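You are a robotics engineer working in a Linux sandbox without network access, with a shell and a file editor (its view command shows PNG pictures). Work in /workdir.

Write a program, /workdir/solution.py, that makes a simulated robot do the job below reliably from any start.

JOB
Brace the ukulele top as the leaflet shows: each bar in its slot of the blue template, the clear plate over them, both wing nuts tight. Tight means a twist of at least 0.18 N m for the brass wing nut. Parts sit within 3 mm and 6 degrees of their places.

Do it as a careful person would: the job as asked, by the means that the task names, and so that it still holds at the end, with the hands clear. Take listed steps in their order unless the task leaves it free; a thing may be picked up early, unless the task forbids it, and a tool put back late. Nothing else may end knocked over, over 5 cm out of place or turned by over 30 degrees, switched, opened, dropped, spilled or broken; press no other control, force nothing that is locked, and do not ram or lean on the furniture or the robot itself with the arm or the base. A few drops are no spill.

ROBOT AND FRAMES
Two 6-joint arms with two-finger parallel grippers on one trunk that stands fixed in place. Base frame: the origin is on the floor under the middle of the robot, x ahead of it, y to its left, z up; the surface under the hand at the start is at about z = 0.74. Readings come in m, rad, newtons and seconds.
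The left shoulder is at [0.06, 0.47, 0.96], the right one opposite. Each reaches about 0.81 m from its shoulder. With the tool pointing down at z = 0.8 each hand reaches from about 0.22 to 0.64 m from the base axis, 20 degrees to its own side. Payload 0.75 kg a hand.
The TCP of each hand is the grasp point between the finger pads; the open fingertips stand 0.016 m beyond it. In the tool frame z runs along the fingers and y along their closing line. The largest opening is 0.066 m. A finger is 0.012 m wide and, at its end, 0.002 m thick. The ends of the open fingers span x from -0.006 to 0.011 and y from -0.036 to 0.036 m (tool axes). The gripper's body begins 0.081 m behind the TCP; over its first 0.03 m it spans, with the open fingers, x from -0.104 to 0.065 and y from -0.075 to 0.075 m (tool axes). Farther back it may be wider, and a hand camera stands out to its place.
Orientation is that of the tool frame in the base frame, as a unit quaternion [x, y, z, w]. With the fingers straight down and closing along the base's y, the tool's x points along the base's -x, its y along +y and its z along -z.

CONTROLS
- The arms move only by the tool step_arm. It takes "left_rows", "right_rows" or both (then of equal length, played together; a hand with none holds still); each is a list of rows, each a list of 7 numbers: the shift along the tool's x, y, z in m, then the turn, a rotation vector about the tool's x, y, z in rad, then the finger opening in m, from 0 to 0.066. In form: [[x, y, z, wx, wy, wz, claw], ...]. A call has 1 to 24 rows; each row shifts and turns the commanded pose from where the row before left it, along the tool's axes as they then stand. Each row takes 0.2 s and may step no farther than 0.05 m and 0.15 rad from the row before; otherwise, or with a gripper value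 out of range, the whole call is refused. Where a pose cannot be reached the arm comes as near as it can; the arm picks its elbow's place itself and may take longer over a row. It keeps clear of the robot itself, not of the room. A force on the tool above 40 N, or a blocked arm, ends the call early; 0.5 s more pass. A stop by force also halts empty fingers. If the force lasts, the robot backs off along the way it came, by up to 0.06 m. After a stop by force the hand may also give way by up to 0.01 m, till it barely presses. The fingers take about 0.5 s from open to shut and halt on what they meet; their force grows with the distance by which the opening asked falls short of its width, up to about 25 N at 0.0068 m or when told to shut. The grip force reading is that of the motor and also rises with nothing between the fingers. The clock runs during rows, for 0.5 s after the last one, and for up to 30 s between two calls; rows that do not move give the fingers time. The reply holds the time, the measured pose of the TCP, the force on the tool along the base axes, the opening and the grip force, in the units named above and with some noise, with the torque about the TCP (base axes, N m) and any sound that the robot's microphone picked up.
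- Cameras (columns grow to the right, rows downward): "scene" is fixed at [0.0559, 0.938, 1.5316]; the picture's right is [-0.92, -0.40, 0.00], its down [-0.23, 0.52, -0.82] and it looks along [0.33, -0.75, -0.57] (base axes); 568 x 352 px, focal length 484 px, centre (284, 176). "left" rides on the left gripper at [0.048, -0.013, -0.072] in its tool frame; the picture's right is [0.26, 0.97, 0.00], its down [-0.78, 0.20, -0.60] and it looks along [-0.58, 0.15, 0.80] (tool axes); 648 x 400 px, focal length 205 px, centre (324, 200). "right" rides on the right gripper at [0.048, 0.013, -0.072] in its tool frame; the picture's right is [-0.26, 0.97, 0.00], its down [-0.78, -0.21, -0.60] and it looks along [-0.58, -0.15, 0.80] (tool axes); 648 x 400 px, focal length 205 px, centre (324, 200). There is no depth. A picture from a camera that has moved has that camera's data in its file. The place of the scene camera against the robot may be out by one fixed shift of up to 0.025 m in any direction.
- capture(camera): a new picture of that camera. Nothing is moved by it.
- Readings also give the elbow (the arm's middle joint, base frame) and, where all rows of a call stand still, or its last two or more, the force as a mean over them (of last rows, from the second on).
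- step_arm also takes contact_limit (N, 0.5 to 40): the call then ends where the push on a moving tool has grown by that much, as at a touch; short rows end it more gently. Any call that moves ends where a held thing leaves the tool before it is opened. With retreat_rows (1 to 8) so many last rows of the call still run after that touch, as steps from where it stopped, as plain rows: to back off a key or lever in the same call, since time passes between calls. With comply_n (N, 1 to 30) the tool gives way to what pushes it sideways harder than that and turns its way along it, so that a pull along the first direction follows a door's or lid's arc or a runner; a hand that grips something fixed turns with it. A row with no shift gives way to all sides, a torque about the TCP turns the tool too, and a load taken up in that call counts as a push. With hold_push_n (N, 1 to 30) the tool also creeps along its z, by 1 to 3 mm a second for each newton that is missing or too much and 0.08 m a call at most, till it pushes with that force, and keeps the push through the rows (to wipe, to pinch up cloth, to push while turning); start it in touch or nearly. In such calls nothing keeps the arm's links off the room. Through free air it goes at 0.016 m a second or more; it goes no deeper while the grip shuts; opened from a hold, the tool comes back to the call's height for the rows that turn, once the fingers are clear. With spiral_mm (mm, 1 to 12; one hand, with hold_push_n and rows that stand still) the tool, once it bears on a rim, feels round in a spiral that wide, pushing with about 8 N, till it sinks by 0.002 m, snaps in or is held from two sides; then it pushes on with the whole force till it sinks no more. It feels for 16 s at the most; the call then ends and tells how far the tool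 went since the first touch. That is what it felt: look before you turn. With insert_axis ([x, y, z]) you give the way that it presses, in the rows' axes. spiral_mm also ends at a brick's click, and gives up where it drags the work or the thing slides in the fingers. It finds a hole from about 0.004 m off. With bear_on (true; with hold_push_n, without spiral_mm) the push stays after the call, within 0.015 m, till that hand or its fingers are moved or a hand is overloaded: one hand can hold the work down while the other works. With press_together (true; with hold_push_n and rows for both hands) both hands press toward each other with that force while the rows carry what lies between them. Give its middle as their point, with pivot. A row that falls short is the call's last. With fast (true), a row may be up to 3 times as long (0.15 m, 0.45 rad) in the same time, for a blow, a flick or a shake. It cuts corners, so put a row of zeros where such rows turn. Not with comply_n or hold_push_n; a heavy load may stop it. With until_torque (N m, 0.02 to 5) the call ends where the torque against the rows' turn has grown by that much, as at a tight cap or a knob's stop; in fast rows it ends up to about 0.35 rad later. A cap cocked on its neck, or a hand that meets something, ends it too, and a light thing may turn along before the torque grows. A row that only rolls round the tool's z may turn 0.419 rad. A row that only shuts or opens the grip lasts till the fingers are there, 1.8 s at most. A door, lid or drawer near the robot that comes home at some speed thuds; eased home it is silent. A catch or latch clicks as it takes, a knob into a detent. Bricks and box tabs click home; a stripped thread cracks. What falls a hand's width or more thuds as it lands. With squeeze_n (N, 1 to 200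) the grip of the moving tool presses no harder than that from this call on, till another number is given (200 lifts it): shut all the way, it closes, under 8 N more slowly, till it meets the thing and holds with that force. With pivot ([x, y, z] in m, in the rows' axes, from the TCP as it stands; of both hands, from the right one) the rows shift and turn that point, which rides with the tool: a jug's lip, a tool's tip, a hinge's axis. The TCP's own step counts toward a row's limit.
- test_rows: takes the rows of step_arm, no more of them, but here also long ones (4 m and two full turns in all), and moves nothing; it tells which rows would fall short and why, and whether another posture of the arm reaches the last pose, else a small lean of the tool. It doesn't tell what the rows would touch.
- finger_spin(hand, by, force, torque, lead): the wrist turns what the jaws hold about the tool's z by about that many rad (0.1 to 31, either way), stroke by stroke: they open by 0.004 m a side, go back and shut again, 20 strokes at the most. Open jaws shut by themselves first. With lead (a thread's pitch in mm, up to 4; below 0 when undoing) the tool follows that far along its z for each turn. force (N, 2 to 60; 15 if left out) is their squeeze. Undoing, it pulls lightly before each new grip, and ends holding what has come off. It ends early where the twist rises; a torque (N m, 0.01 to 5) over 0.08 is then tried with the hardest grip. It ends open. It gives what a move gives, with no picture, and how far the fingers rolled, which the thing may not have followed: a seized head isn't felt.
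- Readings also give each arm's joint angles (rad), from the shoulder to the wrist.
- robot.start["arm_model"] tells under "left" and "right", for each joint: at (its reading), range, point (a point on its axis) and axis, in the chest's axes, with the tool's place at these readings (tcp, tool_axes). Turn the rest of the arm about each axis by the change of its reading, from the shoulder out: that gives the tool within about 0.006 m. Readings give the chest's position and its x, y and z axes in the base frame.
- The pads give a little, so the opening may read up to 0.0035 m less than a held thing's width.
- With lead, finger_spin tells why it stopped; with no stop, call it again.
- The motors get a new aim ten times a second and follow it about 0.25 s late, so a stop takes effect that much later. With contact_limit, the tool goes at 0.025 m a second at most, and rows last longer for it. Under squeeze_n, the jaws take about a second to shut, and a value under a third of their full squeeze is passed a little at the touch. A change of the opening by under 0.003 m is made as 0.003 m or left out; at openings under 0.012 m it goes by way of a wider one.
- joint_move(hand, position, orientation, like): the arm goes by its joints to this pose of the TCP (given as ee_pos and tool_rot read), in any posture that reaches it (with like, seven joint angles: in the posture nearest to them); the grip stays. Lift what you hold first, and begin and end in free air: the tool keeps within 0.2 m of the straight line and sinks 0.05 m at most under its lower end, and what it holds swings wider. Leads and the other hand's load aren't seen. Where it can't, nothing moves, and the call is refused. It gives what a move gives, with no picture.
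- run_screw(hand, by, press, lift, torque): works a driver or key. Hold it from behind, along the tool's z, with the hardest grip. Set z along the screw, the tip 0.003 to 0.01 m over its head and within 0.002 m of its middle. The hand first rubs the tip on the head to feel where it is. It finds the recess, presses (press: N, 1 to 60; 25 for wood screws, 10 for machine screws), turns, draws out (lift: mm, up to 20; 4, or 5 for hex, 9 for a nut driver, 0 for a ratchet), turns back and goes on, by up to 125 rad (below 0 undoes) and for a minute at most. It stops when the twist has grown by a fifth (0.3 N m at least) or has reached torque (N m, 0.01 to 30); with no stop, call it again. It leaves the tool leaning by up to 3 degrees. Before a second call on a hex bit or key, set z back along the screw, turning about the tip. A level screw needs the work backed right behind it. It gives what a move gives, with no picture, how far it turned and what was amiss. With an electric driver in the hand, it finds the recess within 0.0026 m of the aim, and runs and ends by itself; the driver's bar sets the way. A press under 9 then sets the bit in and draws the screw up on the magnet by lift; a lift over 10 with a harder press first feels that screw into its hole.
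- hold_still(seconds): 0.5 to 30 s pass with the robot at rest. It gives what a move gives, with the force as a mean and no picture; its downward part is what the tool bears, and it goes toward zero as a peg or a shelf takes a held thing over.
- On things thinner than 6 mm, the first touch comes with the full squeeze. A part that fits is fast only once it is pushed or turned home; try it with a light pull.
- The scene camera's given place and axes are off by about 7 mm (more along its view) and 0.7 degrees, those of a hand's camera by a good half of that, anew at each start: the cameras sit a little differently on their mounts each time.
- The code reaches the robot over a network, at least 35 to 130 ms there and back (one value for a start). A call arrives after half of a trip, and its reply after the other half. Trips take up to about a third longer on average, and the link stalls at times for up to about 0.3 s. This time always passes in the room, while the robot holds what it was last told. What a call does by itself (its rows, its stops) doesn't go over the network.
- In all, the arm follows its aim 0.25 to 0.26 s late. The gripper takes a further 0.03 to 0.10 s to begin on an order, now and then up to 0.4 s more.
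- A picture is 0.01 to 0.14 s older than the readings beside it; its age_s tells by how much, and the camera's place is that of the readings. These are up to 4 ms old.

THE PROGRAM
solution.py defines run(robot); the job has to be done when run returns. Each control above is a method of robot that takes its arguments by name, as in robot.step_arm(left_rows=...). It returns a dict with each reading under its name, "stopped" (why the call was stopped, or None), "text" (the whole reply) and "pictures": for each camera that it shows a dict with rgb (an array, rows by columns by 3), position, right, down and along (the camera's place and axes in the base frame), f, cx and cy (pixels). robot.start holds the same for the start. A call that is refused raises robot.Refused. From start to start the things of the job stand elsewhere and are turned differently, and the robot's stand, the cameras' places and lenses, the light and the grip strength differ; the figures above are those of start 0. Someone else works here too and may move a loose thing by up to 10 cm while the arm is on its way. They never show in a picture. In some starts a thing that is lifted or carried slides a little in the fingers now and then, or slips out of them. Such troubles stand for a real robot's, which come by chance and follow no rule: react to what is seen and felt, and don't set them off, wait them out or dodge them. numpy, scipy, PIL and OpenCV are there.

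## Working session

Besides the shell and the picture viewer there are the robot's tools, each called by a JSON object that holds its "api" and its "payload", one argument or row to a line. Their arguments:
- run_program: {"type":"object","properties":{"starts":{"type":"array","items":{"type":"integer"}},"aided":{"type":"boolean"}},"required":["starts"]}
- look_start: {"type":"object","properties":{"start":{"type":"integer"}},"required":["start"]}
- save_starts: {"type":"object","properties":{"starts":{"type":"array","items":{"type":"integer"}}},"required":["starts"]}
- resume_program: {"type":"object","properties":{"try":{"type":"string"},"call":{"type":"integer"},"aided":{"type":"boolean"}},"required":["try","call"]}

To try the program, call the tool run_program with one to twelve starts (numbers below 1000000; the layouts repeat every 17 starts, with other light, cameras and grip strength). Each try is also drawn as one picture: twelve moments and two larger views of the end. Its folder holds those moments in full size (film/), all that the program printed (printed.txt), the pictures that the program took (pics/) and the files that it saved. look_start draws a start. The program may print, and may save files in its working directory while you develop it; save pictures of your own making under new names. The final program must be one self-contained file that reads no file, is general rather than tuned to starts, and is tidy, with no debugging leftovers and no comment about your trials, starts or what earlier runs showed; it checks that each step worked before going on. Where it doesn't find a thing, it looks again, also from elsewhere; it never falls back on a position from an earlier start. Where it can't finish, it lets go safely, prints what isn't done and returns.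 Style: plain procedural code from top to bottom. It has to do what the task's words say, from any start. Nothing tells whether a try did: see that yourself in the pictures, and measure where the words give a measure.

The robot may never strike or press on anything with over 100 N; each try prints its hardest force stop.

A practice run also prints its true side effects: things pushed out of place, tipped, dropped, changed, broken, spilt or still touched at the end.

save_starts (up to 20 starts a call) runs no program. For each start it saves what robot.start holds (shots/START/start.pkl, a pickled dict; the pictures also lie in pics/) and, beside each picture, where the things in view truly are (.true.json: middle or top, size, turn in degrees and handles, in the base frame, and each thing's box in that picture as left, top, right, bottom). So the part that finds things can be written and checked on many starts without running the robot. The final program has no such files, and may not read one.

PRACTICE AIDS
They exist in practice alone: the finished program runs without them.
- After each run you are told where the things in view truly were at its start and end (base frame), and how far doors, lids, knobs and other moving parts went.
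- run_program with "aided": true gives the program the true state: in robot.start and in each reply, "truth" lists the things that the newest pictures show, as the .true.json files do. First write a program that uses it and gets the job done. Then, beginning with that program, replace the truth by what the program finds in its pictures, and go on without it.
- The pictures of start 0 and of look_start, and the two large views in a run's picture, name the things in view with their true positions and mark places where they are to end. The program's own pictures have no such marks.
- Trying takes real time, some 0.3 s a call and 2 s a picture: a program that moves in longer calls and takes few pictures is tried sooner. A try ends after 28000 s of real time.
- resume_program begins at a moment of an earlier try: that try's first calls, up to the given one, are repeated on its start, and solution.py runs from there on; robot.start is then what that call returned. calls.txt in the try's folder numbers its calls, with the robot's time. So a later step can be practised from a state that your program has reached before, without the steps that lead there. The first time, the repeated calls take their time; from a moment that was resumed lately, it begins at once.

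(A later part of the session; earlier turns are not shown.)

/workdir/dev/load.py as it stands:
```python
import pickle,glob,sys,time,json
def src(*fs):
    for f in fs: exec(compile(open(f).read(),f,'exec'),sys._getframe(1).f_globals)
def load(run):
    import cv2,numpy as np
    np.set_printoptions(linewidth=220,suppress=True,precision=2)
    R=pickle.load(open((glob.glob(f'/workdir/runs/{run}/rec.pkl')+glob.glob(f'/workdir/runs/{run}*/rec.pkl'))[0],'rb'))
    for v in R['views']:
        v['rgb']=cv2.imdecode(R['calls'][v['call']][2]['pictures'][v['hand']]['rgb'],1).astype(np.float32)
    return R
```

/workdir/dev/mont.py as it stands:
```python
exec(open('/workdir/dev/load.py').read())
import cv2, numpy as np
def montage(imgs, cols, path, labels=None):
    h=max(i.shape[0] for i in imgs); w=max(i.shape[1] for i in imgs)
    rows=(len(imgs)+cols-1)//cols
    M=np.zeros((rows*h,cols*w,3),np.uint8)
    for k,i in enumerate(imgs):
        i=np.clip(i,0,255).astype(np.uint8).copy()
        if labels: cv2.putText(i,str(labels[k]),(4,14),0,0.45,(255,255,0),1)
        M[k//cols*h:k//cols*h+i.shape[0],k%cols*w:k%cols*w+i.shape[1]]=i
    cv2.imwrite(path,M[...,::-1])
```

```bash
cd /workdir && cat src/50_job.py; cat dev/all.py
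```

```text
# ---------------------------------------------------------------- the bars

SEATED = 36.4 * MM                          # height of a bar's middle in its slot


def slot_poses(number):
    _, x, y, heading, _, _ = SLOTS[number]
    return [(np.array([x * MM, y * MM, SEATED]), about_z((heading + end) * DEG)) for end in (0, 180)]


def take_aim(thing, target, offset):
    """Hold a part near its target and see how it and the jig truly stand. Returns the target in the world."""
    hand = thing["hand"]
    travel(hand, shifted(compose(compose(JOB["place"], target), thing["grip"]), offset))
    view = look(hand)
    inspect_grip(thing, view)
    jig = sight_jig(view)
    log("aim", jig and show(jig), true_near("bracing jig", np.zeros(3)))
    return compose(jig or JOB["place"], target)


def drop_into_slot(bar, target):
    """Hold a bar just over its slot, loosen the fingers, and shuffle it between them till it drops in."""
    hand, width = bar["hand"], 2 * HALF[bar["kind"]][1]
    slot = take_aim(bar, target, 0.016 * target[1][:, 1] + 0.022 * UP)
    grip, forward_ = bar["grip"], np.sign(bar["grip"][1][0, 0])

    def at(along, across, height):
        return compose(compose(slot, (np.array([forward_ * along, across, height]) * MM, np.eye(3))), grip)

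    settle(hand, at(-1.5, 0, 9), 0.008 * UP)
    follow(hand, [joints_for(hand, at(-1.5, 0, height)) for height in (7.5, 6)])
    log("  above", difference(tool(hand), at(0, 0, 0))[:3] @ slot[1] * [forward_, 1, 1] * 1000, show(grip))
    bar.update(hand=None, pose=compose(JOB["place"], target))
    set_fingers(hand, width + 0.7 * MM)
    zigzag = zip(np.linspace(-1.5, 3, 20), 3 * np.sin(np.arange(1, 21) * np.pi / 5))
    follow(hand, [joints_for(hand, at(*step)) for step in [(-1.5, 0, 4), (-1.5, 0, 3)] + [(x, y, 2.5) for x, y in zigzag]])
    withdraw(hand, width + 8 * MM)


def is_seated(views, number):
    """True if the views show a bar's upper half where it stands when the bar is in this slot."""
    kind = SLOTS[number][0]
    slot, crest = compose(JOB["place"], slot_poses(number)[0]), [np.maximum(SHAPES[kind][0], [-1, -1, TEMPLATE_TOP - SEATED])]
    views = best_views(views, spine(kind, slot), 4)
    if len(views) < 2:
        return False
    shifts = (level_shifts(6 * MM, 1 * MM)[:, None] + np.outer([0, 2 * MM, 4 * MM], UP)).reshape(-1, 3)
    _, start = search_body(views, crest, [slot], tint_of(kind), shifts)[0]
    fits = [fit_body(views, crest, pose, tint_of(kind), (4, 3, 2, 2), spread_of(slot, (3, 3, 3), (3, 4, 3)), slack=0.3 * MM) for pose in (slot, start)]
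    pose, share, _ = max(fits, key=lambda fit: fit[1])
    off = abs(spine(kind, compose(invert(slot), pose)) - spine(kind, HERE)).max(0)
    warmth = tone_at(views, spine(kind, shifted(slot, 5 * MM * UP))[3:8]) @ [1, 0, -1, 0]
    log("seated?", number, share, off * 1000, warmth, true_near(kind, slot[0]), show(slot))
    return share > 0.5 and np.all(off < np.array([2.5, 1.8, 2.3]) * MM) and np.nanmin(np.r_[warmth, 1]) > 0.2


def jig_views(hand, pose, distance=0.14, swing=0.0):
    """Views of a spot on the jig from two sides, tied to the jig's own edges."""
    views = look_from_both_sides(hand, compose(JOB["place"], pose), distance, swing)
    for view in views:
        sight_jig(view)
    return views


def seat_bar(number):
    kind, slot = SLOTS[number][0], slot_poses(number)[0]
    bar, target = bring(kind, slot_poses(number))
    hand = bar["hand"]
    drop_into_slot(bar, target)
    JOB["filled"].append(number)
    try:
        views = jig_views(hand, slot)
        seated = is_seated(views, number) or is_seated(views + jig_views(hand, slot, 0.13, 0.8), number)
    finally:
        JOB["filled"].remove(number)
    if not seated:
        raise Setback(f"the {kind} did not drop into its slot")
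    bar.update(done=True, pose=compose(JOB["place"], target), slot=number)
    JOB["filled"].append(number)
    mark("bar seated")


def check_bars():
    """Look at all the bars once more before they are covered, and put right any that has been shifted."""
    views = []
    for y in (0.08, -0.05):
        spot = np.array([0, y, SEATED]), about_z(np.pi / 2 * (y > 0))
        views += jig_views(nearer_hand(spot[0]), spot, 0.17)
    for number in range(len(SLOTS)):
        slot = slot_poses(number)[0]
        if number in JOB["filled"] and not is_seated(views, number) and not is_seated(jig_views(nearer_hand(slot[0]), slot), number):
            next(bar for bar in JOB["things"] if bar["done"] and bar["slot"] == number).update(done=False)
            JOB["filled"].remove(number)
        if number not in JOB["filled"]:
            seat_bar(number)
    mark("bars checked")


# ---------------------------------------------------------------- the plate and the nuts

PLATE_ON_BARS, NUT_LANDED, NUT_HOME = 59.9 * MM, 65 * MM, 59.5 * MM


def lower_onto_studs(thing, pose, depth):
    """Lower the hand to depth under a pose at which the part is level with the studs' tops.
    False if it comes to bear on them."""
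    hand = thing["hand"]
    arm = ARM[hand]
    settle(hand, shifted(pose, 5 * MM * UP), 0.008 * UP, 0.8 * MM)
    free = []
    for height in np.r_[np.arange(3.5, -5, -1.2) * MM, np.arange(-7 * MM, -depth - MM, -2 * MM)]:
        glide(hand, shifted(pose, height * UP), 0.7 * MM)
        miss = tool(hand)[0] - pose[0] - height * UP
        bearing_ = arm["force"][2] / 4 + miss[2] / (3 * MM)
        log("  down", height * 1000, miss * 1000, arm["force"], bearing_)
        if len(free) < 2:
            free.append(bearing_)
        elif bearing_ - np.mean(free) > 1.7:
            return False
    return True


def tips_in_jaws(plate):
    """True if the plate has turned in the jaws, as it does when one end is held up by a stud."""
    view = look(plate["hand"])
    own, pose = [{**view, "camera": camera_mount(view["hand"])}], invert(plate["grip"])
    pivot = TIP - 7 * MM * UP
    tipped = [compose((pivot, about_y(angle * DEG)), shifted(pose, -pivot)) for angle in np.arange(-7, 7.1, 0.5)]
    _, best = search_body(own, SHAPES["plate"], tipped, tint_of("plate"), np.zeros((1, 3)))[0]
    log("  tipped", difference(best, pose)[4] / DEG, true_near("plate", pose_of(plate)[0]))
    plate["grip"] = invert(best)
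    return abs(difference(best, pose)[4]) > 1.4 * DEG


def thread_on(thing, target, depth):
    """Put the plate or a nut over its studs, aiming a little differently after each miss."""
    hand, plate = thing["hand"], thing["kind"] == "plate"
    for miss in range(8 if plate else 4):
        aim = take_aim(thing, target, 0.016 * UP)
        reach = min(miss, 1) * (0.6 + 0.15 * miss) * MM
        angle = 2.4 * (miss + 4 * thing["tries"])
        aim = nudged(aim, np.array([reach * np.cos(angle), reach * np.sin(angle), 0, 0, 0, plate * 2 * reach * np.sin(1.7 * angle)]))
        pose = compose(aim, thing["grip"])
        mark("aimed")
        if lower_onto_studs(thing, pose, depth) and not (plate and tips_in_jaws(thing)):
            return aim
        glide(hand, shifted(pose, 0.012 * UP), 3 * MM)
    thing["regrip"] = not plate
    raise Setback(f"the {thing['kind']} does not go over the stud")


def lay_plate():
    targets = [((STUD_TOP + 17 * MM) * UP, about_z(angle * DEG)) for angle in (90, -90)]
    plate, target = bring("plate", targets)
    hand, seat = plate["hand"], (PLATE_ON_BARS * UP, target[1])
    aim = thread_on(plate, target, 9 * MM)
    glide(hand, shifted(compose(aim, plate["grip"]), seat[0] - target[0]), 3 * MM)
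    plate.update(hand=None, pose=compose(JOB["place"], seat))
    withdraw(hand, 32 * MM)
    views = jig_views(hand, seat, 0.2)
    seat = compose(JOB["place"], seat)
    tilted = [nudged(seat, np.r_[0, 0, abs(angle) * 0.146, angle, 0, 0]) for angle in np.arange(-5, 5.1, 2.5) * DEG]
    pose, share = examine(views, "plate", tilted + [shifted(seat, 0.024 * UP)])
    off = abs(spine("plate", pose) - spine("plate", seat)).max(0)
    log("plate laid", share, off * 1000, show(pose), true_near("plate", pose[0]))
    if share < 0.5 or off.max() > 3.5 * MM:
        plate["pose"] = pose
        raise Setback("the plate does not lie flat on the bars")
    plate.update(done=True, pose=seat)
    mark("plate laid")


def start_nut(y):
    """Put a wing nut on the stud at this y."""
    targets = [(np.array([0, y, STUD_TOP + HALF["wing nut"][2]]), about_z(angle * DEG)) for angle in range(0, 360, 45)]
    nut, target = bring("wing nut", targets)
    hand = nut["hand"]
    thread_on(nut, target, 9 * MM)
    nut.update(pose=compose(JOB["place"], (np.array([0, y, NUT_LANDED]), target[1])), hand=None, done=True, stud=y)
    withdraw(hand, 27 * MM)
    return nut


def see_nut(hand, nut):
    """Look at a nut on its stud, and note its height and heading."""
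    stud = np.array([0, nut["stud"], nut["pose"][0][2]]), np.eye(3)
    views = jig_views(hand, stud, 0.13, np.pi / 4)
    stud = compose(JOB["place"], stud)
    poses = [(np.r_[stud[0][:2], z * MM], about_z(angle * DEG)) for angle in range(0, 180, 12) for z in (61, 67, 73)]
    pose, share = examine(views, "wing nut", poses, 1.5 * MM)
    log("nut seen", share, show(pose), true_near("wing nut", pose[0]))
    if share < 0.4 or norm(pose[0][:2] - stud[0][:2]) > 3 * MM:
        forget(nut)
        raise Setback("the wing nut is not on its stud")
    nut["pose"] = np.r_[stud[0][:2], pose[0][2]], about_z(heading_of(pose))


def roll(hand, angle, pace, **options):
    """Turn the wrist alone, clockwise for a positive angle."""
    count = int(abs(angle) / pace) + 1
    return follow(hand, [ARM[hand]["goal"] + np.eye(6)[5] * angle * (i + 1) / count for i in range(count)], **options)


def screw_down(hand, nut):
    """Turn a nut by half turns till it bears on the plate, and then on till it is tight."""
    arm, pose = ARM[hand], nut["pose"]
    holds = [compose(pose, grip) for price, grip, _, _ in grips("wing nut", UP) if price < 1e-6]
    hold = min(holds, key=lambda hold: abs(joints_for(hand, hold)[5] + 0.6))
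    travel(hand, shifted(hold, 0.035 * UP), 27 * MM)
    found, share = refine("wing nut", pose, look(hand), 0.5 * MM)
    if share > 0.45:
        hold = shifted(hold, (found[0] - pose[0]) * [1, 1, 0])
    settle(hand, shifted(hold, 0.018 * UP))
    close_in(hand, hold)
    for stroke in range(30):
        set_fingers(hand, 0, rest=0)
        if not 11 * MM < arm["gap"] < 17 * MM:
            withdraw(hand, 44 * MM)
            raise Setback("the fingers missed the wing nut's hub")
        sweep = 1.3 - arm["goal"][5]
        free = roll(hand, sweep, 0.2, until_torque=0.15)
        log("  stroke", stroke, free, arm["gap"] * 1000, (tool(hand)[0] - hold[0]) * 1000, arm["torque"])
        if not free:
            break
        set_fingers(hand, 44 * MM, rest=0)
        roll(hand, -np.pi, 0.4)
        lowest = hold[0][2] - pose[0][2] + NUT_HOME
        hold = np.r_[hold[0][:2], max(hold[0][2] - MM * sweep / (2 * np.pi), lowest)], about_z(np.pi - sweep) @ hold[1]
        pose = shifted(pose, -MM * sweep / (2 * np.pi) * UP)
        if norm(hold[0] - tool(hand)[0]) > 1.5 * MM:
            settle(hand, hold, 0.008 * UP, tries=2)
    mark("nut bears")
    twist = 0.0
    while not free and twist < 0.45 and arm["goal"][5] < JOINT_HIGH[5] - 0.1:
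        roll(hand, 0.08 if twist < 0.25 else 0.02, 0.021)
        twist = arm["torque"][2]
        log("  twist", twist, arm["q"][5], arm["gap"] * 1000)
    withdraw(hand, 44 * MM)
    if twist < 0.45:
        raise Setback("the wing nut is not tight yet")


def fasten_nut(y):
    hand = "left" if y > 0 else "right"
    nut = next((thing for thing in JOB["things"] if thing.get("stud") == y), None) or start_nut(y)
    see_nut(hand, nut)
    mark("nut started")
    screw_down(hand, nut)
    see_nut(hand, nut)
    if nut["pose"][0][2] > NUT_HOME + 3 * MM:
        raise Setback("the wing nut has not come down on the plate")
    mark("nut tight")


# ---------------------------------------------------------------- the job

def recover():
    """After a setback: note what has slipped from the fingers, and get the hands clear of the work."""
    for hand in HANDS:
        load = load_of(hand)
        if load:
            set_fingers(hand, 0)
        if load and ARM[hand]["gap"] < 3 * MM:
            forget(load)
            load = None
        if tool(hand)[0][2] < 0.1:
            withdraw(hand, 0 if load else ARM[hand]["gap"] + 8 * MM * (ARM[hand]["opening"] < ARM[hand]["gap"]))


def let_go():
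    """Put down whatever is held, and take both hands away."""
    for hand in HANDS:
        load = load_of(hand)
        if load:
            put_down(load, choose_spot(load, []) or load["pose"])
    for hand in HANDS:
        park(hand)


def persist(name, step, *arguments, tries=10):
    """Try a step till it works. False if it never does."""
    for attempt in range(tries):
        try:
            if attempt:
                recover()
            step(*arguments)
            return True
        except (Setback, JOB["robot"].Refused) as trouble:
            print(f"{name}: {trouble}")
            log("SETBACK", name, trouble)
    return False


def run(robot):
    begin(robot)
    steps = [("finding the jig and the parts", get_ready)]
    steps += [(f"{slot[0]} in slot {number + 1}", seat_bar, number) for number, slot in enumerate(SLOTS)]
    steps += [("check of the bars", check_bars), ("clear plate", lay_plate)]
    steps += [("right wing nut", fasten_nut, -STUD_Y), ("left wing nut", fasten_nut, STUD_Y)]
    while steps and persist(*steps[0]):
        steps.pop(0)
    clear = persist("taking the hands away", let_go, tries=3)
    undone = [step[0] for step in steps] + ["taking the hands away"] * (not clear)
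    print("Not done: " + "; ".join(undone) if undone else "Done: the top is braced and both wing nuts are tight.")
import os
os.environ['OMP_NUM_THREADS']='1'; os.environ['OPENBLAS_NUM_THREADS']='1'
exec(open('/workdir/dev/mont.py').read())
src(*sorted(glob.glob('/workdir/src/[0-8]*.py')))
def log(*a): print(*a)
def use(run):
    R=load(run+'/' if False else run); ARM.clear(); ARM.update(R['arm']); JOB.clear(); JOB.update(R['job']); return R
def surv(s):
    V,a,j,T=pickle.load(open(f'/workdir/dev/s{s}.pkl','rb')); ARM.clear(); ARM.update(a); JOB.clear(); JOB.update(j)
    for v in V: v['rgb']=v['rgb'].astype(np.float32); v['clear']=clear_of_fingers(v)
    return V,T
def draw(v,parts,pose,k=4,r=None,pts=None,col=(0,255,0)):
    P,px,n=outline(v,parts,pose,2); c=px.mean(0); r=r or int(np.abs(px-c).max()+12)
    M=np.array([[k,0,k*(r-c[0])],[0,k,k*(r-c[1])]]); im=cv2.warpAffine(v['rgb'],M,(2*r*k,2*r*k),flags=cv2.INTER_CUBIC)
    for p in px: cv2.circle(im,tuple(np.round(M@[*p,1]).astype(int)),1,col,-1)
    for p in (pts if pts is not None else []): cv2.circle(im,tuple(np.round(M@[*p,1]).astype(int)),1,(255,0,255),-1)
    return im
```

```bash
cd /workdir && cat dev/mont.py; ls runs | tail -15; ls -la runs/017_start36 | head -20; grep -v -E "calib|candidate|stops so far| down |stroke|twist" runs/017_start36/log.txt | cut -c1-190 | head -190
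```

```text
exec(open('/workdir/dev/load.py').read())
import cv2, numpy as np
def montage(imgs, cols, path, labels=None):
    h=max(i.shape[0] for i in imgs); w=max(i.shape[1] for i in imgs)
    rows=(len(imgs)+cols-1)//cols
    M=np.zeros((rows*h,cols*w,3),np.uint8)
    for k,i in enumerate(imgs):
        i=np.clip(i,0,255).astype(np.uint8).copy()
        if labels: cv2.putText(i,str(labels[k]),(4,14),0,0.45,(255,255,0),1)
        M[k//cols*h:k//cols*h+i.shape[0],k%cols*w:k%cols*w+i.shape[1]]=i
    cv2.imwrite(path,M[...,::-1])
015_start8
015_start9
016_start8
017_start34
017_start35
017_start36
017_start37
017_start39
017_start40
017_start41
017_start43
017_start46
017_start47
017_start48
017_start50
total 149108
drwxr-xr-x  4 agent agent      4096 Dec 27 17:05 .
drwxr-xr-x 60 agent agent      4096 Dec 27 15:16 ..
-rw-r--r--  1 agent agent     32502 Jan  1  1970 calls.txt
drwxr-xr-x  2 agent agent      4096 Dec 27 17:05 film
-rw-r--r--  1 agent agent   1615010 Jan  1  1970 film.png
-rw-r--r--  1 agent agent     89978 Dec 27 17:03 log.txt
drwxr-xr-x  2 agent agent     36864 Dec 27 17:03 pics
-rw-r--r--  1 agent agent      1264 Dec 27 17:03 printed.txt
-rw-r--r--  1 agent agent 150779237 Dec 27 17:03 rec.pkl
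-rw-r--r--  1 agent agent    100222 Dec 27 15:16 solution.py
[0 0s] STEP ready
[2 0s] jig 310 (462.9,83.8,733.3 y-0.8 p-0.6 r0.2)
[65 158s] STEP slot 0
[69 168s] study long cross bar (-7.4,244.0,12.5 y91.4 p0.0 r-0.5) 0.826 (-9,244,13 y-89 T0)
[69 168s] plan long cross bar 1.681 left (-8.9,0.0,13.5 y-0.0 p21.0 r-180.0) 25.0 8.5
[71 177s] refine long cross bar (-8.3,244.3,13.0 y91.4 p-0.1 r-1.4) 0.872 [-0.83  0.3  -0.47] (-9,244,13 y-89 T0)
[75 187s] gap long cross bar 7.8 [ 0.26 -0.3   0.66] [ 0.2 -1.2  1.5]
[77 189s] grip long cross bar 0.794 [ 0.53 -0.18 -0.43 -3.87 -7.93  0.76] (-9.4,244.4,53.4 y91.2 p-0.6 r-1.6) (-9,244,54 y-89 T0)
[77 189s] held long cross bar 0.591
[80 197s] grip long cross bar 0.945 [-0.1  -0.    0.16 15.57  0.48  7.2 ] (-0.3,-75.7,56.0 y-0.1 p-0.2 r1.1) (0,-76,56 y-180 T1)
[80 197s] aim (0.2,0.6,0.2 y0.1 p0.4 r0.3) (0,0,37 y-90 T0)
[84 206s]   above [-1.01 -0.55  7.72] (-9.0,-0.0,12.4 y0.5 p21.6 r179.1)
[93 237s] seated? 0 0.916 [0.15 0.24 0.9 ] [0.61 0.39] (0,-93,36 y180 T0) (-0.1,-91.7,36.4 y0.1 p0.0 r0.0)
[93 237s] MARK bar seated
[93 237s] STEP slot 1
[97 246s] study short cross bar (167.9,218.5,13.7 y82.8 p0.1 r-2.8) 0.784 (167,219,13 y83 T0)
[97 246s] plan short cross bar 1.608 left (-1.4,1.8,14.8 y-0.9 p-6.9 r172.9) 26.517 8.5
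[99 254s] refine short cross bar (167.2,216.7,13.4 y82.7 p0.3 r-0.2) 0.906 [-0.7  -1.83 -0.14] (167,219,13 y83 T0)
[104 264s] gap short cross bar 7.8 [-0.69  0.57  1.65] [ 4.5 -2.2  2.9]
[108 268s] grip short cross bar 0.882 [ 1.47  0.1  -0.25 -0.67 -1.53 -3.97] (168.8,219.4,55.9 y82.9 p0.6 r-7.4) (168,220,56 y83 T7)
[108 268s] held short cross bar 0.16
[110 275s] grip short cross bar 0.825 [ 0.07 -0.16 -0.86  4.48 -8.56  2.47] (-1.2,-34.7,59.6 y179.7 p-0.2 r0.1) (-1,-35,60 y180 T0)
[110 275s] aim (-0.1,0.2,0.6 y0.0 p0.0 r-0.1) (0,0,37 y-90 T0)
[115 287s]   above [-2.47  0.89  7.9 ] (-3.7,-0.0,12.3 y-0.1 p-6.6 r179.8)
[123 306s] seated? 1 0.739 [1.56 0.68 4.47] [0.37 0.71] (1,-17,38 y-180 T3) (-0.2,-18.3,36.4 y0.2 p0.0 r0.0)
[127 315s] seated? 1 0.704 [1.09 1.44 6.56] [0.37 0.6  0.37 0.7 ] (1,-17,38 y-180 T3) (-0.2,-18.1,36.4 y0.2 p0.0 r0.0)
[127 315s] SETBACK slot 1 the short cross bar did not drop into its slot
[133 327s] study short cross bar (2.2,-17.8,38.1 y179.6 p-2.9 r5.2) 0.711 (1,-17,38 y-180 T3)
[133 327s] plan short cross bar 1.233 left (-1.4,0.0,14.9 y0.0 p-7.0 r-180.0) 25.0 8.5
[135 332s] refine short cross bar (1.3,-18.1,39.1 y179.9 p-2.7 r5.7) 0.837 [-0.95 -0.31  0.97] (1,-17,38 y-180 T3)
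[138 339s] gap short cross bar 7.8 [ 0.11 -0.95  1.06] [-4.1  5.2  3.6]
[141 343s] grip short cross bar 0.872 [  0.1   -0.1   -0.31 -27.83  -8.51  -3.97] (1.0,-18.1,79.3 y-179.7 p-2.9 r4.0) (2,-18,79 y-180 T6)
[141 343s] held short cross bar 0.129
[143 345s] grip short cross bar 0.88 [-0.02 -0.03  0.16  8.43 -3.88  2.78] (-0.3,-33.8,57.4 y-179.7 p-0.4 r0.3) (0,-34,57 y-180 T1)
[143 345s] aim (-0.3,0.5,0.3 y0.1 p-0.1 r0.0) (0,0,37 y-90 T0)
[145 350s]   above [-1.11 -1.01  5.46] (-1.5,-0.4,13.8 y-0.1 p-6.4 r-178.9)
[153 370s] seated? 1 0.924 [0.19 0.16 0.79] [0.37 0.69] (0,-18,36 y-180 T0) (-0.1,-18.2,36.4 y0.1 p0.0 r0.0)
[153 370s] MARK bar seated
[153 370s] STEP slot 2
[157 380s] study long brace (26.4,238.0,13.1 y90.2 p-0.0 r-1.2) 0.968 (25,238,13 y-90 T0)
[157 380s] plan long brace 1.008 left (3.4,0.0,14.0 y180.0 p0.0 r180.0) 23.0 8.5
[159 390s] refine long brace (24.6,238.3,12.5 y90.1 p0.5 r3.7) 0.923 [-1.77  0.35 -0.99] (25,238,13 y-90 T0)
[164 400s] gap long brace 5.7 [-0.13 -0.55  2.  ] [ 0.5 -0.5  1.8]
[168 405s] grip long brace 0.907 [-0.15  0.09 -0.06 13.88  3.07 -2.51] (26.0,237.8,55.8 y90.0 p0.4 r3.0) (26,237,57 y-90 T4)
[168 405s] held long brace 0.052
[171 414s] grip long brace 0.709 [ 0.55 -0.03 -0.59 10.04  7.66  0.77] (16.7,45.8,58.9 y-89.9 p-0.6 r-0.7) (17,46,59 y90 T1)
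[171 414s] aim (0.3,0.2,1.1 y0.1 p0.3 r-0.0) (0,0,37 y-90 T0)
[176 425s]   above [-0.63  0.11  6.24] (4.2,-0.3,11.4 y179.9 p-0.5 r178.6)
[184 446s] seated? 2 0.865 [0.28 0.24 0.48] [0.17 0.47] (1,44,36 y90 T0) (0.1,43.6,36.4 y90.0 p0.0 r0.0)
[188 455s] seated? 2 0.746 [0.15 0.16 0.06] [0.49 0.23 0.46 0.17] (1,44,36 y90 T0) (-0.2,43.8,36.4 y90.0 p0.0 r0.0)
[188 455s] SETBACK slot 2 the long brace did not drop into its slot
[194 469s] study long brace (2.1,43.7,35.5 y-89.5 p-0.3 r-2.7) 0.735 (1,44,36 y90 T0)
[194 469s] plan long brace 1.56 left (-3.4,-0.1,16.4 y-0.0 p0.0 r-180.0) 23.0 6.067
[196 480s] refine long brace (-0.3,44.7,34.5 y-89.9 p-0.8 r-6.4) 0.832 [-2.43  0.95 -0.94] (1,44,36 y90 T0)
[202 493s] gap long brace 5.7 [-1.17  0.07 -0.43] [-7.   4.6  7.5]
[206 498s]   slid? 0.514 [-0.14 -0.09 -2.38 -1.89 23.01 -2.1 ]
[206 498s] grip long brace 0.481 [-0.19  0.16 -0.41 13.56 -0.46  2.28] (0.8,45.7,74.2 y-89.9 p-1.2 r-5.5) (1,45,76 y90 T7)
[206 498s] held long brace 0.048
[209 507s]   slid? 0.626 [ 0.16  0.21  2.92 11.51 82.05 -8.31]
[209 507s] grip long brace 0.617 [ 0.53 -0.24 -0.47 -4.87  0.25  2.49] (-13.2,44.4,60.6 y90.3 p-0.1 r-0.4) (-13,44,61 y-89 T1)
[209 507s] aim (0.4,0.4,0.5 y0.1 p0.1 r-0.1) (0,0,37 y-90 T0)
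[214 519s]   above [-2.65 -0.25  6.99] (-3.7,0.0,16.1 y0.3 p0.0 r179.5)
[222 540s] seated? 2 0.921 [0.05 0.2  0.64] [0.17 0.46] (0,44,36 y-90 T0) (-0.1,43.2,36.4 y90.1 p0.0 r0.0)
[226 549s] seated? 2 0.802 [0.31 0.38 0.68] [0.5  0.23 0.46 0.17] (0,44,36 y-90 T0) (-0.1,43.7,36.4 y90.0 p0.0 r0.0)
[226 549s] SETBACK slot 2 the long brace did not drop into its slot
[232 562s] study long brace (-0.1,42.9,35.1 y90.2 p0.1 r2.5) 0.733 (0,44,36 y-90 T0)
[232 562s] plan long brace 1.573 left (5.3,0.1,16.5 y180.0 p7.0 r180.0) 23.0 6.067
[235 577s] refine long brace (-0.7,43.9,35.1 y90.3 p0.7 r4.8) 0.897 [-0.58  0.97  0.06] (0,44,36 y-90 T0)
[238 584s] gap long brace 5.7 [-0.52  0.04 -0.37] [ 1.4 -0.6  3.7]
[242 589s] grip long brace 0.716 [-0.31  0.04 -0.35 18.26  0.23  2.49] (0.5,45.4,75.5 y90.4 p1.1 r3.7) (1,45,77 y-90 T4)
[242 589s] held long brace 0.061
[244 592s]   slid? 0.617 [ -0.05  -0.12  -7.28 -13.96 172.38  11.13]
[244 592s] grip long brace 0.651 [  -0.04    0.65    0.4  -100.17    0.3   -14.27] (-17.1,45.1,53.9 y90.5 p0.2 r6.1) (-16,45,55 y-90 T1)
[244 592s] aim (0.4,0.5,0.4 y0.2 p0.3 r-0.2) (0,0,37 y-90 T0)
[246 597s]   above [-2.76 -1.53  6.15] (4.9,0.7,17.0 y179.3 p7.3 r-175.2)
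[254 620s] seated? 2 0.881 [0.88 0.57 0.75] [0.18 0.45] (0,44,36 y-90 T0) (0.3,43.2,36.4 y90.1 p0.0 r0.0)
[258 630s] seated? 2 0.761 [0.57 0.21 0.96] [0.19 0.49 0.43 0.17] (0,44,36 y-90 T0) (0.0,43.6,36.4 y90.0 p0.0 r0.0)
[258 630s] SETBACK slot 2 the long brace did not drop into its slot
[264 643s] study long brace (2.1,43.7,35.0 y90.1 p-0.2 r0.8) 0.737 (0,44,36 y-90 T0)
[264 643s] plan long brace 1.501 left (1.4,0.0,17.3 y180.0 p-7.0 r180.0) 23.0 6.067
[267 657s] refine long brace (-0.6,45.9,34.1 y89.8 p0.4 r4.4) 0.84 [-2.68  2.21 -0.93] (0,44,36 y-90 T0)
[272 667s] gap long brace 5.7 [-1.47  0.1  -0.77] [ 3.4 -2.9  8.9]
[275 670s]   slid? 0.627 [  1.24  -0.37  -4.33   2.28 -45.     5.17]
[275 670s] grip long brace 0.573 [ 1.07  0.14 -0.77 23.78  0.86 -3.61] (0.1,45.8,73.4 y90.0 p0.9 r3.1) (1,45,75 y-90 T4)
[275 670s] held long brace 0.056
[278 679s] grip long brace 0.791 [ 0.16 -0.2  -0.84 -0.75 -6.01  6.03] (16.1,44.5,59.5 y-90.3 p0.2 r0.0) (16,45,60 y90 T1)
[278 679s] aim (0.5,0.2,0.5 y0.0 p0.3 r-0.0) (0,0,37 y-90 T0)
[281 686s]   above [-0.45 -0.08  5.69] (2.8,-0.3,16.8 y-179.9 p-6.4 r178.7)
[289 708s] seated? 2 0.821 [0.45 1.21 0.27] [0.17 0.47] (0,44,36 y90 T0) (1.0,43.2,36.4 y89.9 p0.0 r0.0)
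[293 717s] seated? 2 0.79 [0.17 0.83 0.49] [0.49 0.22 0.47 0.17] (0,44,36 y90 T0) (0.6,43.4,36.4 y89.9 p0.0 r0.0)
[293 717s] SETBACK slot 2 the long brace did not drop into its slot
[296 727s] STEP slot 3
[300 737s] study long brace (-0.4,44.3,36.4 y-90.0 p-0.2 r-0.8) 0.738 (0,44,36 y90 T0)
[300 737s] plan long brace 1.374 left (-5.3,-0.0,15.3 y-0.0 p7.0 r-180.0) 23.0 7.283
[302 746s] refine long brace (-0.3,44.0,35.7 y-89.6 p0.6 r-0.2) 0.787 [ 0.11 -0.26 -0.63] (0,44,36 y90 T0)
[308 758s] gap long brace 5.7 [-1.06 -1.59 -0.03] [-4.   3.4  4.2]
[311 762s] grip long brace 0.748 [-0.1   0.04 -0.25  6.95 -3.78 -2.15] (0.3,43.4,76.6 y-89.3 p0.3 r0.1) (1,43,77 y90 T0)
[311 762s] held long brace 0.105
[313 764s] grip long brace 0.943 [  0.06  -0.06   0.17   2.68 -15.62   3.2 ] (47.1,40.3,58.2 y-99.9 p-0.9 r0.3) (47,40,58 y80 T0)
[313 764s] aim (-0.3,-0.4,-0.7 y-0.3 p-0.1 r0.3) (0,0,37 y-90 T0)
[318 776s]   above [-2.07  0.34  4.87] (-7.2,0.1,15.1 y0.1 p8.1 r179.4)
[326 798s] seated? 3 0.877 [0.5  0.79 1.08] [0.46 0.16] (31,42,36 y80 T0) (30.9,42.5,36.4 y79.8 p0.0 r0.0)
[330 807s] seated? 3 0.792 [0.64 0.29 1.17] [0.16 0.48 0.45 0.16] (31,42,36 y80 T0) (31.1,42.2,36.4 y79.9 p0.0 r0.0)
[330 807s] SETBACK slot 3 the long brace did not drop into its slot
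[336 819s] study long brace (32.8,43.2,37.5 y-98.9 p-1.3 r7.2) 0.636 (31,42,36 y80 T0)
[340 829s] study long brace (34.0,41.8,31.8 y-98.6 p-2.2 r10.9) 0.694 (31,42,36 y80 T0)
[340 829s] plan long brace 4.44 left (-13.8,2.6,18.7 y180.0 p-0.0 r-173.0) 18.532 3.633
[342 864s] refine long brace (32.1,40.1,32.7 y-99.8 p-1.5 r9.7) 0.784 [-1.94 -1.75  0.89] (31,42,36 y80 T0)
[348 877s] gap long brace 6.0 [0.31 0.16 0.11] [ 3.  -3.7  9.1]
[352 882s] grip long brace 0.786 [  1.27   0.52  -0.35 -17.53  -5.58  -7.18] (34.7,42.0,76.1 y-99.2 p-1.2 r4.0) (35,42,79 y80 T2)
[352 882s] held long brace 0.711
[354 884s] grip long brace 0.813 [ 0.18 -0.29 -0.5  29.88  3.84  3.38] (48.0,39.6,59.5 y-100.2 p-0.3 r-1.5) (48,40,62 y80 T2)
[354 884s] aim (1.3,0.1,0.5 y0.0 p0.5 r0.0) (1,0,37 y-90 T0)
[357 891s]   above [-1.66  0.1   6.5 ] (-12.1,-0.4,17.2 y179.8 p-0.1 r179.3)
[365 911s] seated? 3 0.883 [0.73 0.77 1.37] [0.47 0.16] (32,43,36 y80 T0) (31.5,42.1,36.4 y79.8 p0.0 r0.0)
[369 920s] seated? 3 0.862 [0.62 0.6  1.49] [0.19 0.47 0.47 0.16] (32,43,36 y80 T0) (31.8,42.2,36.4 y79.9 p0.0 r0.0)
[369 920s] SETBACK slot 3 the long brace did not drop into its slot
[375 932s] study long brace (32.0,42.0,34.5 y-99.5 p-0.3 r0.1) 0.715 (32,43,36 y80 T0)
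[375 932s] plan long brace 1.887 left (-7.1,0.0,17.3 y180.0 p-7.0 r180.0) 23.0 6.067
[377 939s] refine long brace (31.7,41.1,34.1 y-100.1 p-0.3 r2.1) 0.829 [-0.28 -0.89 -0.39] (32,43,36 y80 T0)
[380 946s] gap long brace 5.7 [-0.41  0.45 -0.8 ] [ 1.3 -0.8  6.1]
[383 949s] grip long brace 0.871 [ 1.41  0.14 -0.86 -5.9  -6.1  -0.57] (32.6,43.7,73.8 y-100.0 p-0.4 r2.2) (33,44,75 y80 T1)
[383 949s] held long brace 0.205
[385 951s] grip long brace 0.909 [ 0.12 -0.25 -0.9  22.2  -0.5   2.75] (48.8,39.8,59.6 y-100.2 p0.1 r-1.1) (49,40,60 y80 T1)
[385 951s] aim (1.3,0.1,0.2 y0.1 p0.4 r-0.0) (1,0,37 y-90 T0)
[387 956s]   above [-0.84 -0.37  5.57] (-4.9,-0.2,16.6 y-179.9 p-7.0 r179.1)
[395 976s] seated? 3 0.876 [1.38 0.51 1.02] [0.47 0.16] (32,43,36 y80 T0) (31.6,41.8,36.4 y79.9 p0.0 r0.0)
[399 985s] seated? 3 0.84 [1.06 0.21 1.21] [0.17 0.49 0.48 0.16] (32,43,36 y80 T0) (31.5,42.1,36.4 y79.8 p0.0 r0.0)
[399 985s] SETBACK slot 3 the long brace did not drop into its slot
[405 996s] study long brace (31.7,42.5,35.2 y-99.8 p-0.6 r-0.7) 0.701 (32,43,36 y80 T0)
[405 996s] plan long brace 1.631 left (-13.8,-0.0,15.3 y-0.0 p7.0 r-180.0) 23.0 7.283
[407 1004s] refine long brace (31.6,43.3,35.8 y-100.0 p-0.2 r0.3) 0.825 [-0.09  0.74  0.63] (32,43,36 y80 T0)
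[411 1013s] gap long brace 5.7 [-0.05  0.33  0.11] [-6.5  4.   3.9]
[415 1018s]   slid? 0.816 [ -0.35   0.1    0.71   8.23 -13.04   1.89]
[415 1018s] grip long brace 0.816 [ -0.35   0.1    0.71   8.23 -13.04   1.89] (32.5,44.5,75.5 y-99.8 p-1.3 r0.6) (33,45,77 y80 T0)
[415 1018s] held long brace 0.254
[417 1021s] grip long brace 0.97 [ 0.02 -0.09 -0.56 -0.01 -4.09  0.02] (48.7,38.8,58.7 y-99.9 p-0.3 r0.0) (49,39,59 y80 T1)
[417 1021s] aim (1.0,0.1,0.7 y0.0 p0.4 r-0.0) (1,0,37 y-90 T0)
[419 1025s]   above [-1.38  0.69  5.52] (-13.5,0.1,15.2 y0.1 p8.0 r179.5)
[427 1046s] seated? 3 0.881 [0.36 0.79 1.11] [0.45 0.16] (32,42,36 y80 T0) (31.1,41.8,36.4 y79.9 p0.0 r0.0)
[431 1054s] seated? 3 0.842 [0.91 0.2  0.87] [0.19 0.48 0.47 0.16] (32,42,36 y80 T0) (31.7,42.3,36.4 y79.8 p0.0 r0.0)
[431 1054s] SETBACK slot 3 the long brace did not drop into its slot
[434 1064s] STEP slot 4
[438 1073s] study long brace (33.2,40.8,35.0 y-98.6 p-1.7 r15.1) 0.608 (32,42,36 y80 T0)
[442 1084s] study long brace (34.9,41.7,30.7 y-99.5 p-0.9 r8.6) 0.677 (32,42,36 y80 T0)
[442 1084s] plan long brace 5.633 left (-3.5,2.6,19.9 y0.0 p0.0 r173.0) 18.532 2.417
[444 1120s] refine long brace (31.1,42.7,28.5 y-100.2 p-1.3 r5.3) 0.72 [-3.83  1.04 -2.15] (32,42,36 y80 T0)
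[449 1130s] gap long brace 5.7 [-1.41  0.83 -3.67] [-6.3  5.3 11.9]
[452 1133s]   slid? 0.636 [-0.16  0.09 -5.99  7.52 53.92 -6.63]
[452 1133s] grip long brace 0.614 [-0.29  0.66 -1.39 52.45 -0.11  3.74] (31.4,43.3,65.3 y-100.4 p-1.5 r1.4) (32,42,71 y80 T2)
[452 1133s] held long brace 1.915
[454 1140s]   slid? 0.662 [ 0.42 -0.03 -0.09 -5.9  47.55 -5.39]
[454 1140s] grip long brace 0.682 [ 0.46 -0.08 -0.19 -1.73  8.69  0.66] (-45.9,41.4,55.6 y100.1 p0.9 r-0.1) (-47,41,62 y-80 T3)
[454 1140s] aim (1.4,0.0,0.2 y-0.1 p0.1 r0.0) (1,0,37 y-90 T0)
[458 1149s]   above [-2.02 -0.37  6.56] (-3.0,1.6,20.6 y0.2 p-0.3 r177.1)
[466 1173s] seated? 4 0.712 [1.3  0.47 4.73] [0.22 0.49] (-29,41,38 y-80 T3) (-28.9,42.4,36.4 y99.9 p0.0 r0.0)
[470 1183s] seated? 4 0.695 [1.41 0.66 5.03] [0.51 0.22 0.49 0.19] (-29,41,38 y-80 T3) (-29.0,42.3,36.4 y99.9 p0.0 r0.0)
[470 1183s] SETBACK slot 4 the long brace did not drop into its slot
[476 1195s] study long brace (-28.9,41.0,38.3 y100.3 p-3.2 r2.4) 0.738 (-29,41,38 y-80 T3)
[476 1195s] plan long brace 1.267 left (-5.1,0.0,14.0 y180.0 p0.0 r180.0) 23.0 8.5
[478 1202s] refine long brace (-30.0,42.7,36.4 y100.2 p-3.0 r5.5) 0.877 [-1.1   1.68 -1.87] (-29,41,38 y-80 T3)
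[484 1214s] gap long brace 5.7 [-1.15 -0.37 -0.69] [ 0.3 -0.2  5. ]
[488 1219s]   slid? 0.504 [  0.15   0.04  -2.51  -2.57 -10.53  -1.1 ]
[488 1219s] grip long brace 0.511 [-0.15  0.32 -0.51 10.82 -1.76 -1.9 ] (-28.7,43.3,77.2 y100.4 p-2.7 r4.8) (-28,42,80 y-80 T6)
[488 1219s] held long brace 0.211
[491 1227s] grip long brace 0.74 [ 1.01 -0.17 -0.46 19.3   1.59  2.99] (-12.9,47.8,56.6 y-80.1 p-0.3 r-1.0) (-13,48,58 y100 T0)
[491 1227s] aim (1.6,0.1,0.3 y-0.1 p0.0 r-0.2) (1,0,37 y-90 T0)
[493 1232s]   above [-0.86 -0.4   6.45] (-4.1,-0.6,13.8 y-179.9 p0.3 r178.3)
[501 1256s] seated? 4 0.874 [0.17 0.69 0.56] [0.22 0.44] (-30,42,36 y100 T0) (-29.2,42.2,36.4 y99.7 p0.0 r0.0)
[501 1256s] MARK bar seated
[501 1256s] STEP slot 5
[505 1267s] study short brace (-59.9,256.9,13.8 y85.9 p-0.6 r2.2) 0.847 (-60,257,13 y85 T0)
[505 1267s] plan short brace 1.009 left (-3.4,0.0,14.0 y-0.0 p0.0 r-180.0) 23.0 8.5
[507 1275s] refine short brace (-59.2,255.1,10.9 y85.2 p0.4 r-0.9) 0.814 [ 0.68 -1.88 -2.59] (-60,257,13 y85 T0)
[511 1284s] gap short brace 5.7 [ 0.6  -0.84 -0.32] [ 1.2 -0.7  2.5]
[513 1286s]   slid? 0.677 [  1.74   0.53  -1.14 -58.96 -24.95  -1.78]
[513 1286s] grip short brace 0.644 [  1.59   0.46  -0.76 -60.1  -12.97   6.38] (-58.3,256.1,52.2 y84.9 p-0.3 r-4.3) (-59,257,55 y85 T1)
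[513 1286s] held short brace 0.046
[515 1291s] grip short brace 0.906 [ 0.41 -0.37 -0.94 77.68 -4.08 -2.23] (22.6,89.6,59.9 y160.1 p-0.0 r4.7) (22,90,61 y160 T4)
[515 1291s] aim (1.5,-0.4,0.4 y-0.2 p-0.2 r-0.2) (1,0,37 y-90 T0)
[517 1296s]   above [-0.93 -0.32  4.77] (-4.8,0.3,12.5 y0.2 p1.0 r179.0)
[525 1316s] seated? 5 0.925 [0.12 0.42 0.74] [0.44 0.23] (29,105,36 y160 T0) (28.5,104.7,36.4 y-20.2 p0.0 r0.0)
[525 1316s] MARK bar seated
[525 1316s] STEP slot 6
[529 1327s] study short brace (-97.0,290.6,12.6 y126.3 p-0.1 r0.1) 0.762 (-98,291,13 y-54 T0)
[529 1327s] plan short brace 1.021 left (-5.3,0.0,14.1 y-0.0 p7.0 r-180.0) 23.0 8.5
[531 1334s] refine short brace (-96.4,290.1,11.3 y126.9 p0.2 r-1.1) 0.746 [ 0.63 -0.54 -2.15] (-98,291,13 y-54 T0)
[534 1341s] gap short brace 5.7 [ 0.29  0.11 -0.37] [ 2.4 -0.9  4.3]
[536 1343s] grip short brace 0.894 [ 1.15 -0.03 -1.11 11.92 -7.01 -7.25] (-96.5,290.3,53.3 y127.5 p-0.3 r-0.6) (-97,290,55 y-53 T1)
[536 1343s] held short brace 0.042
```

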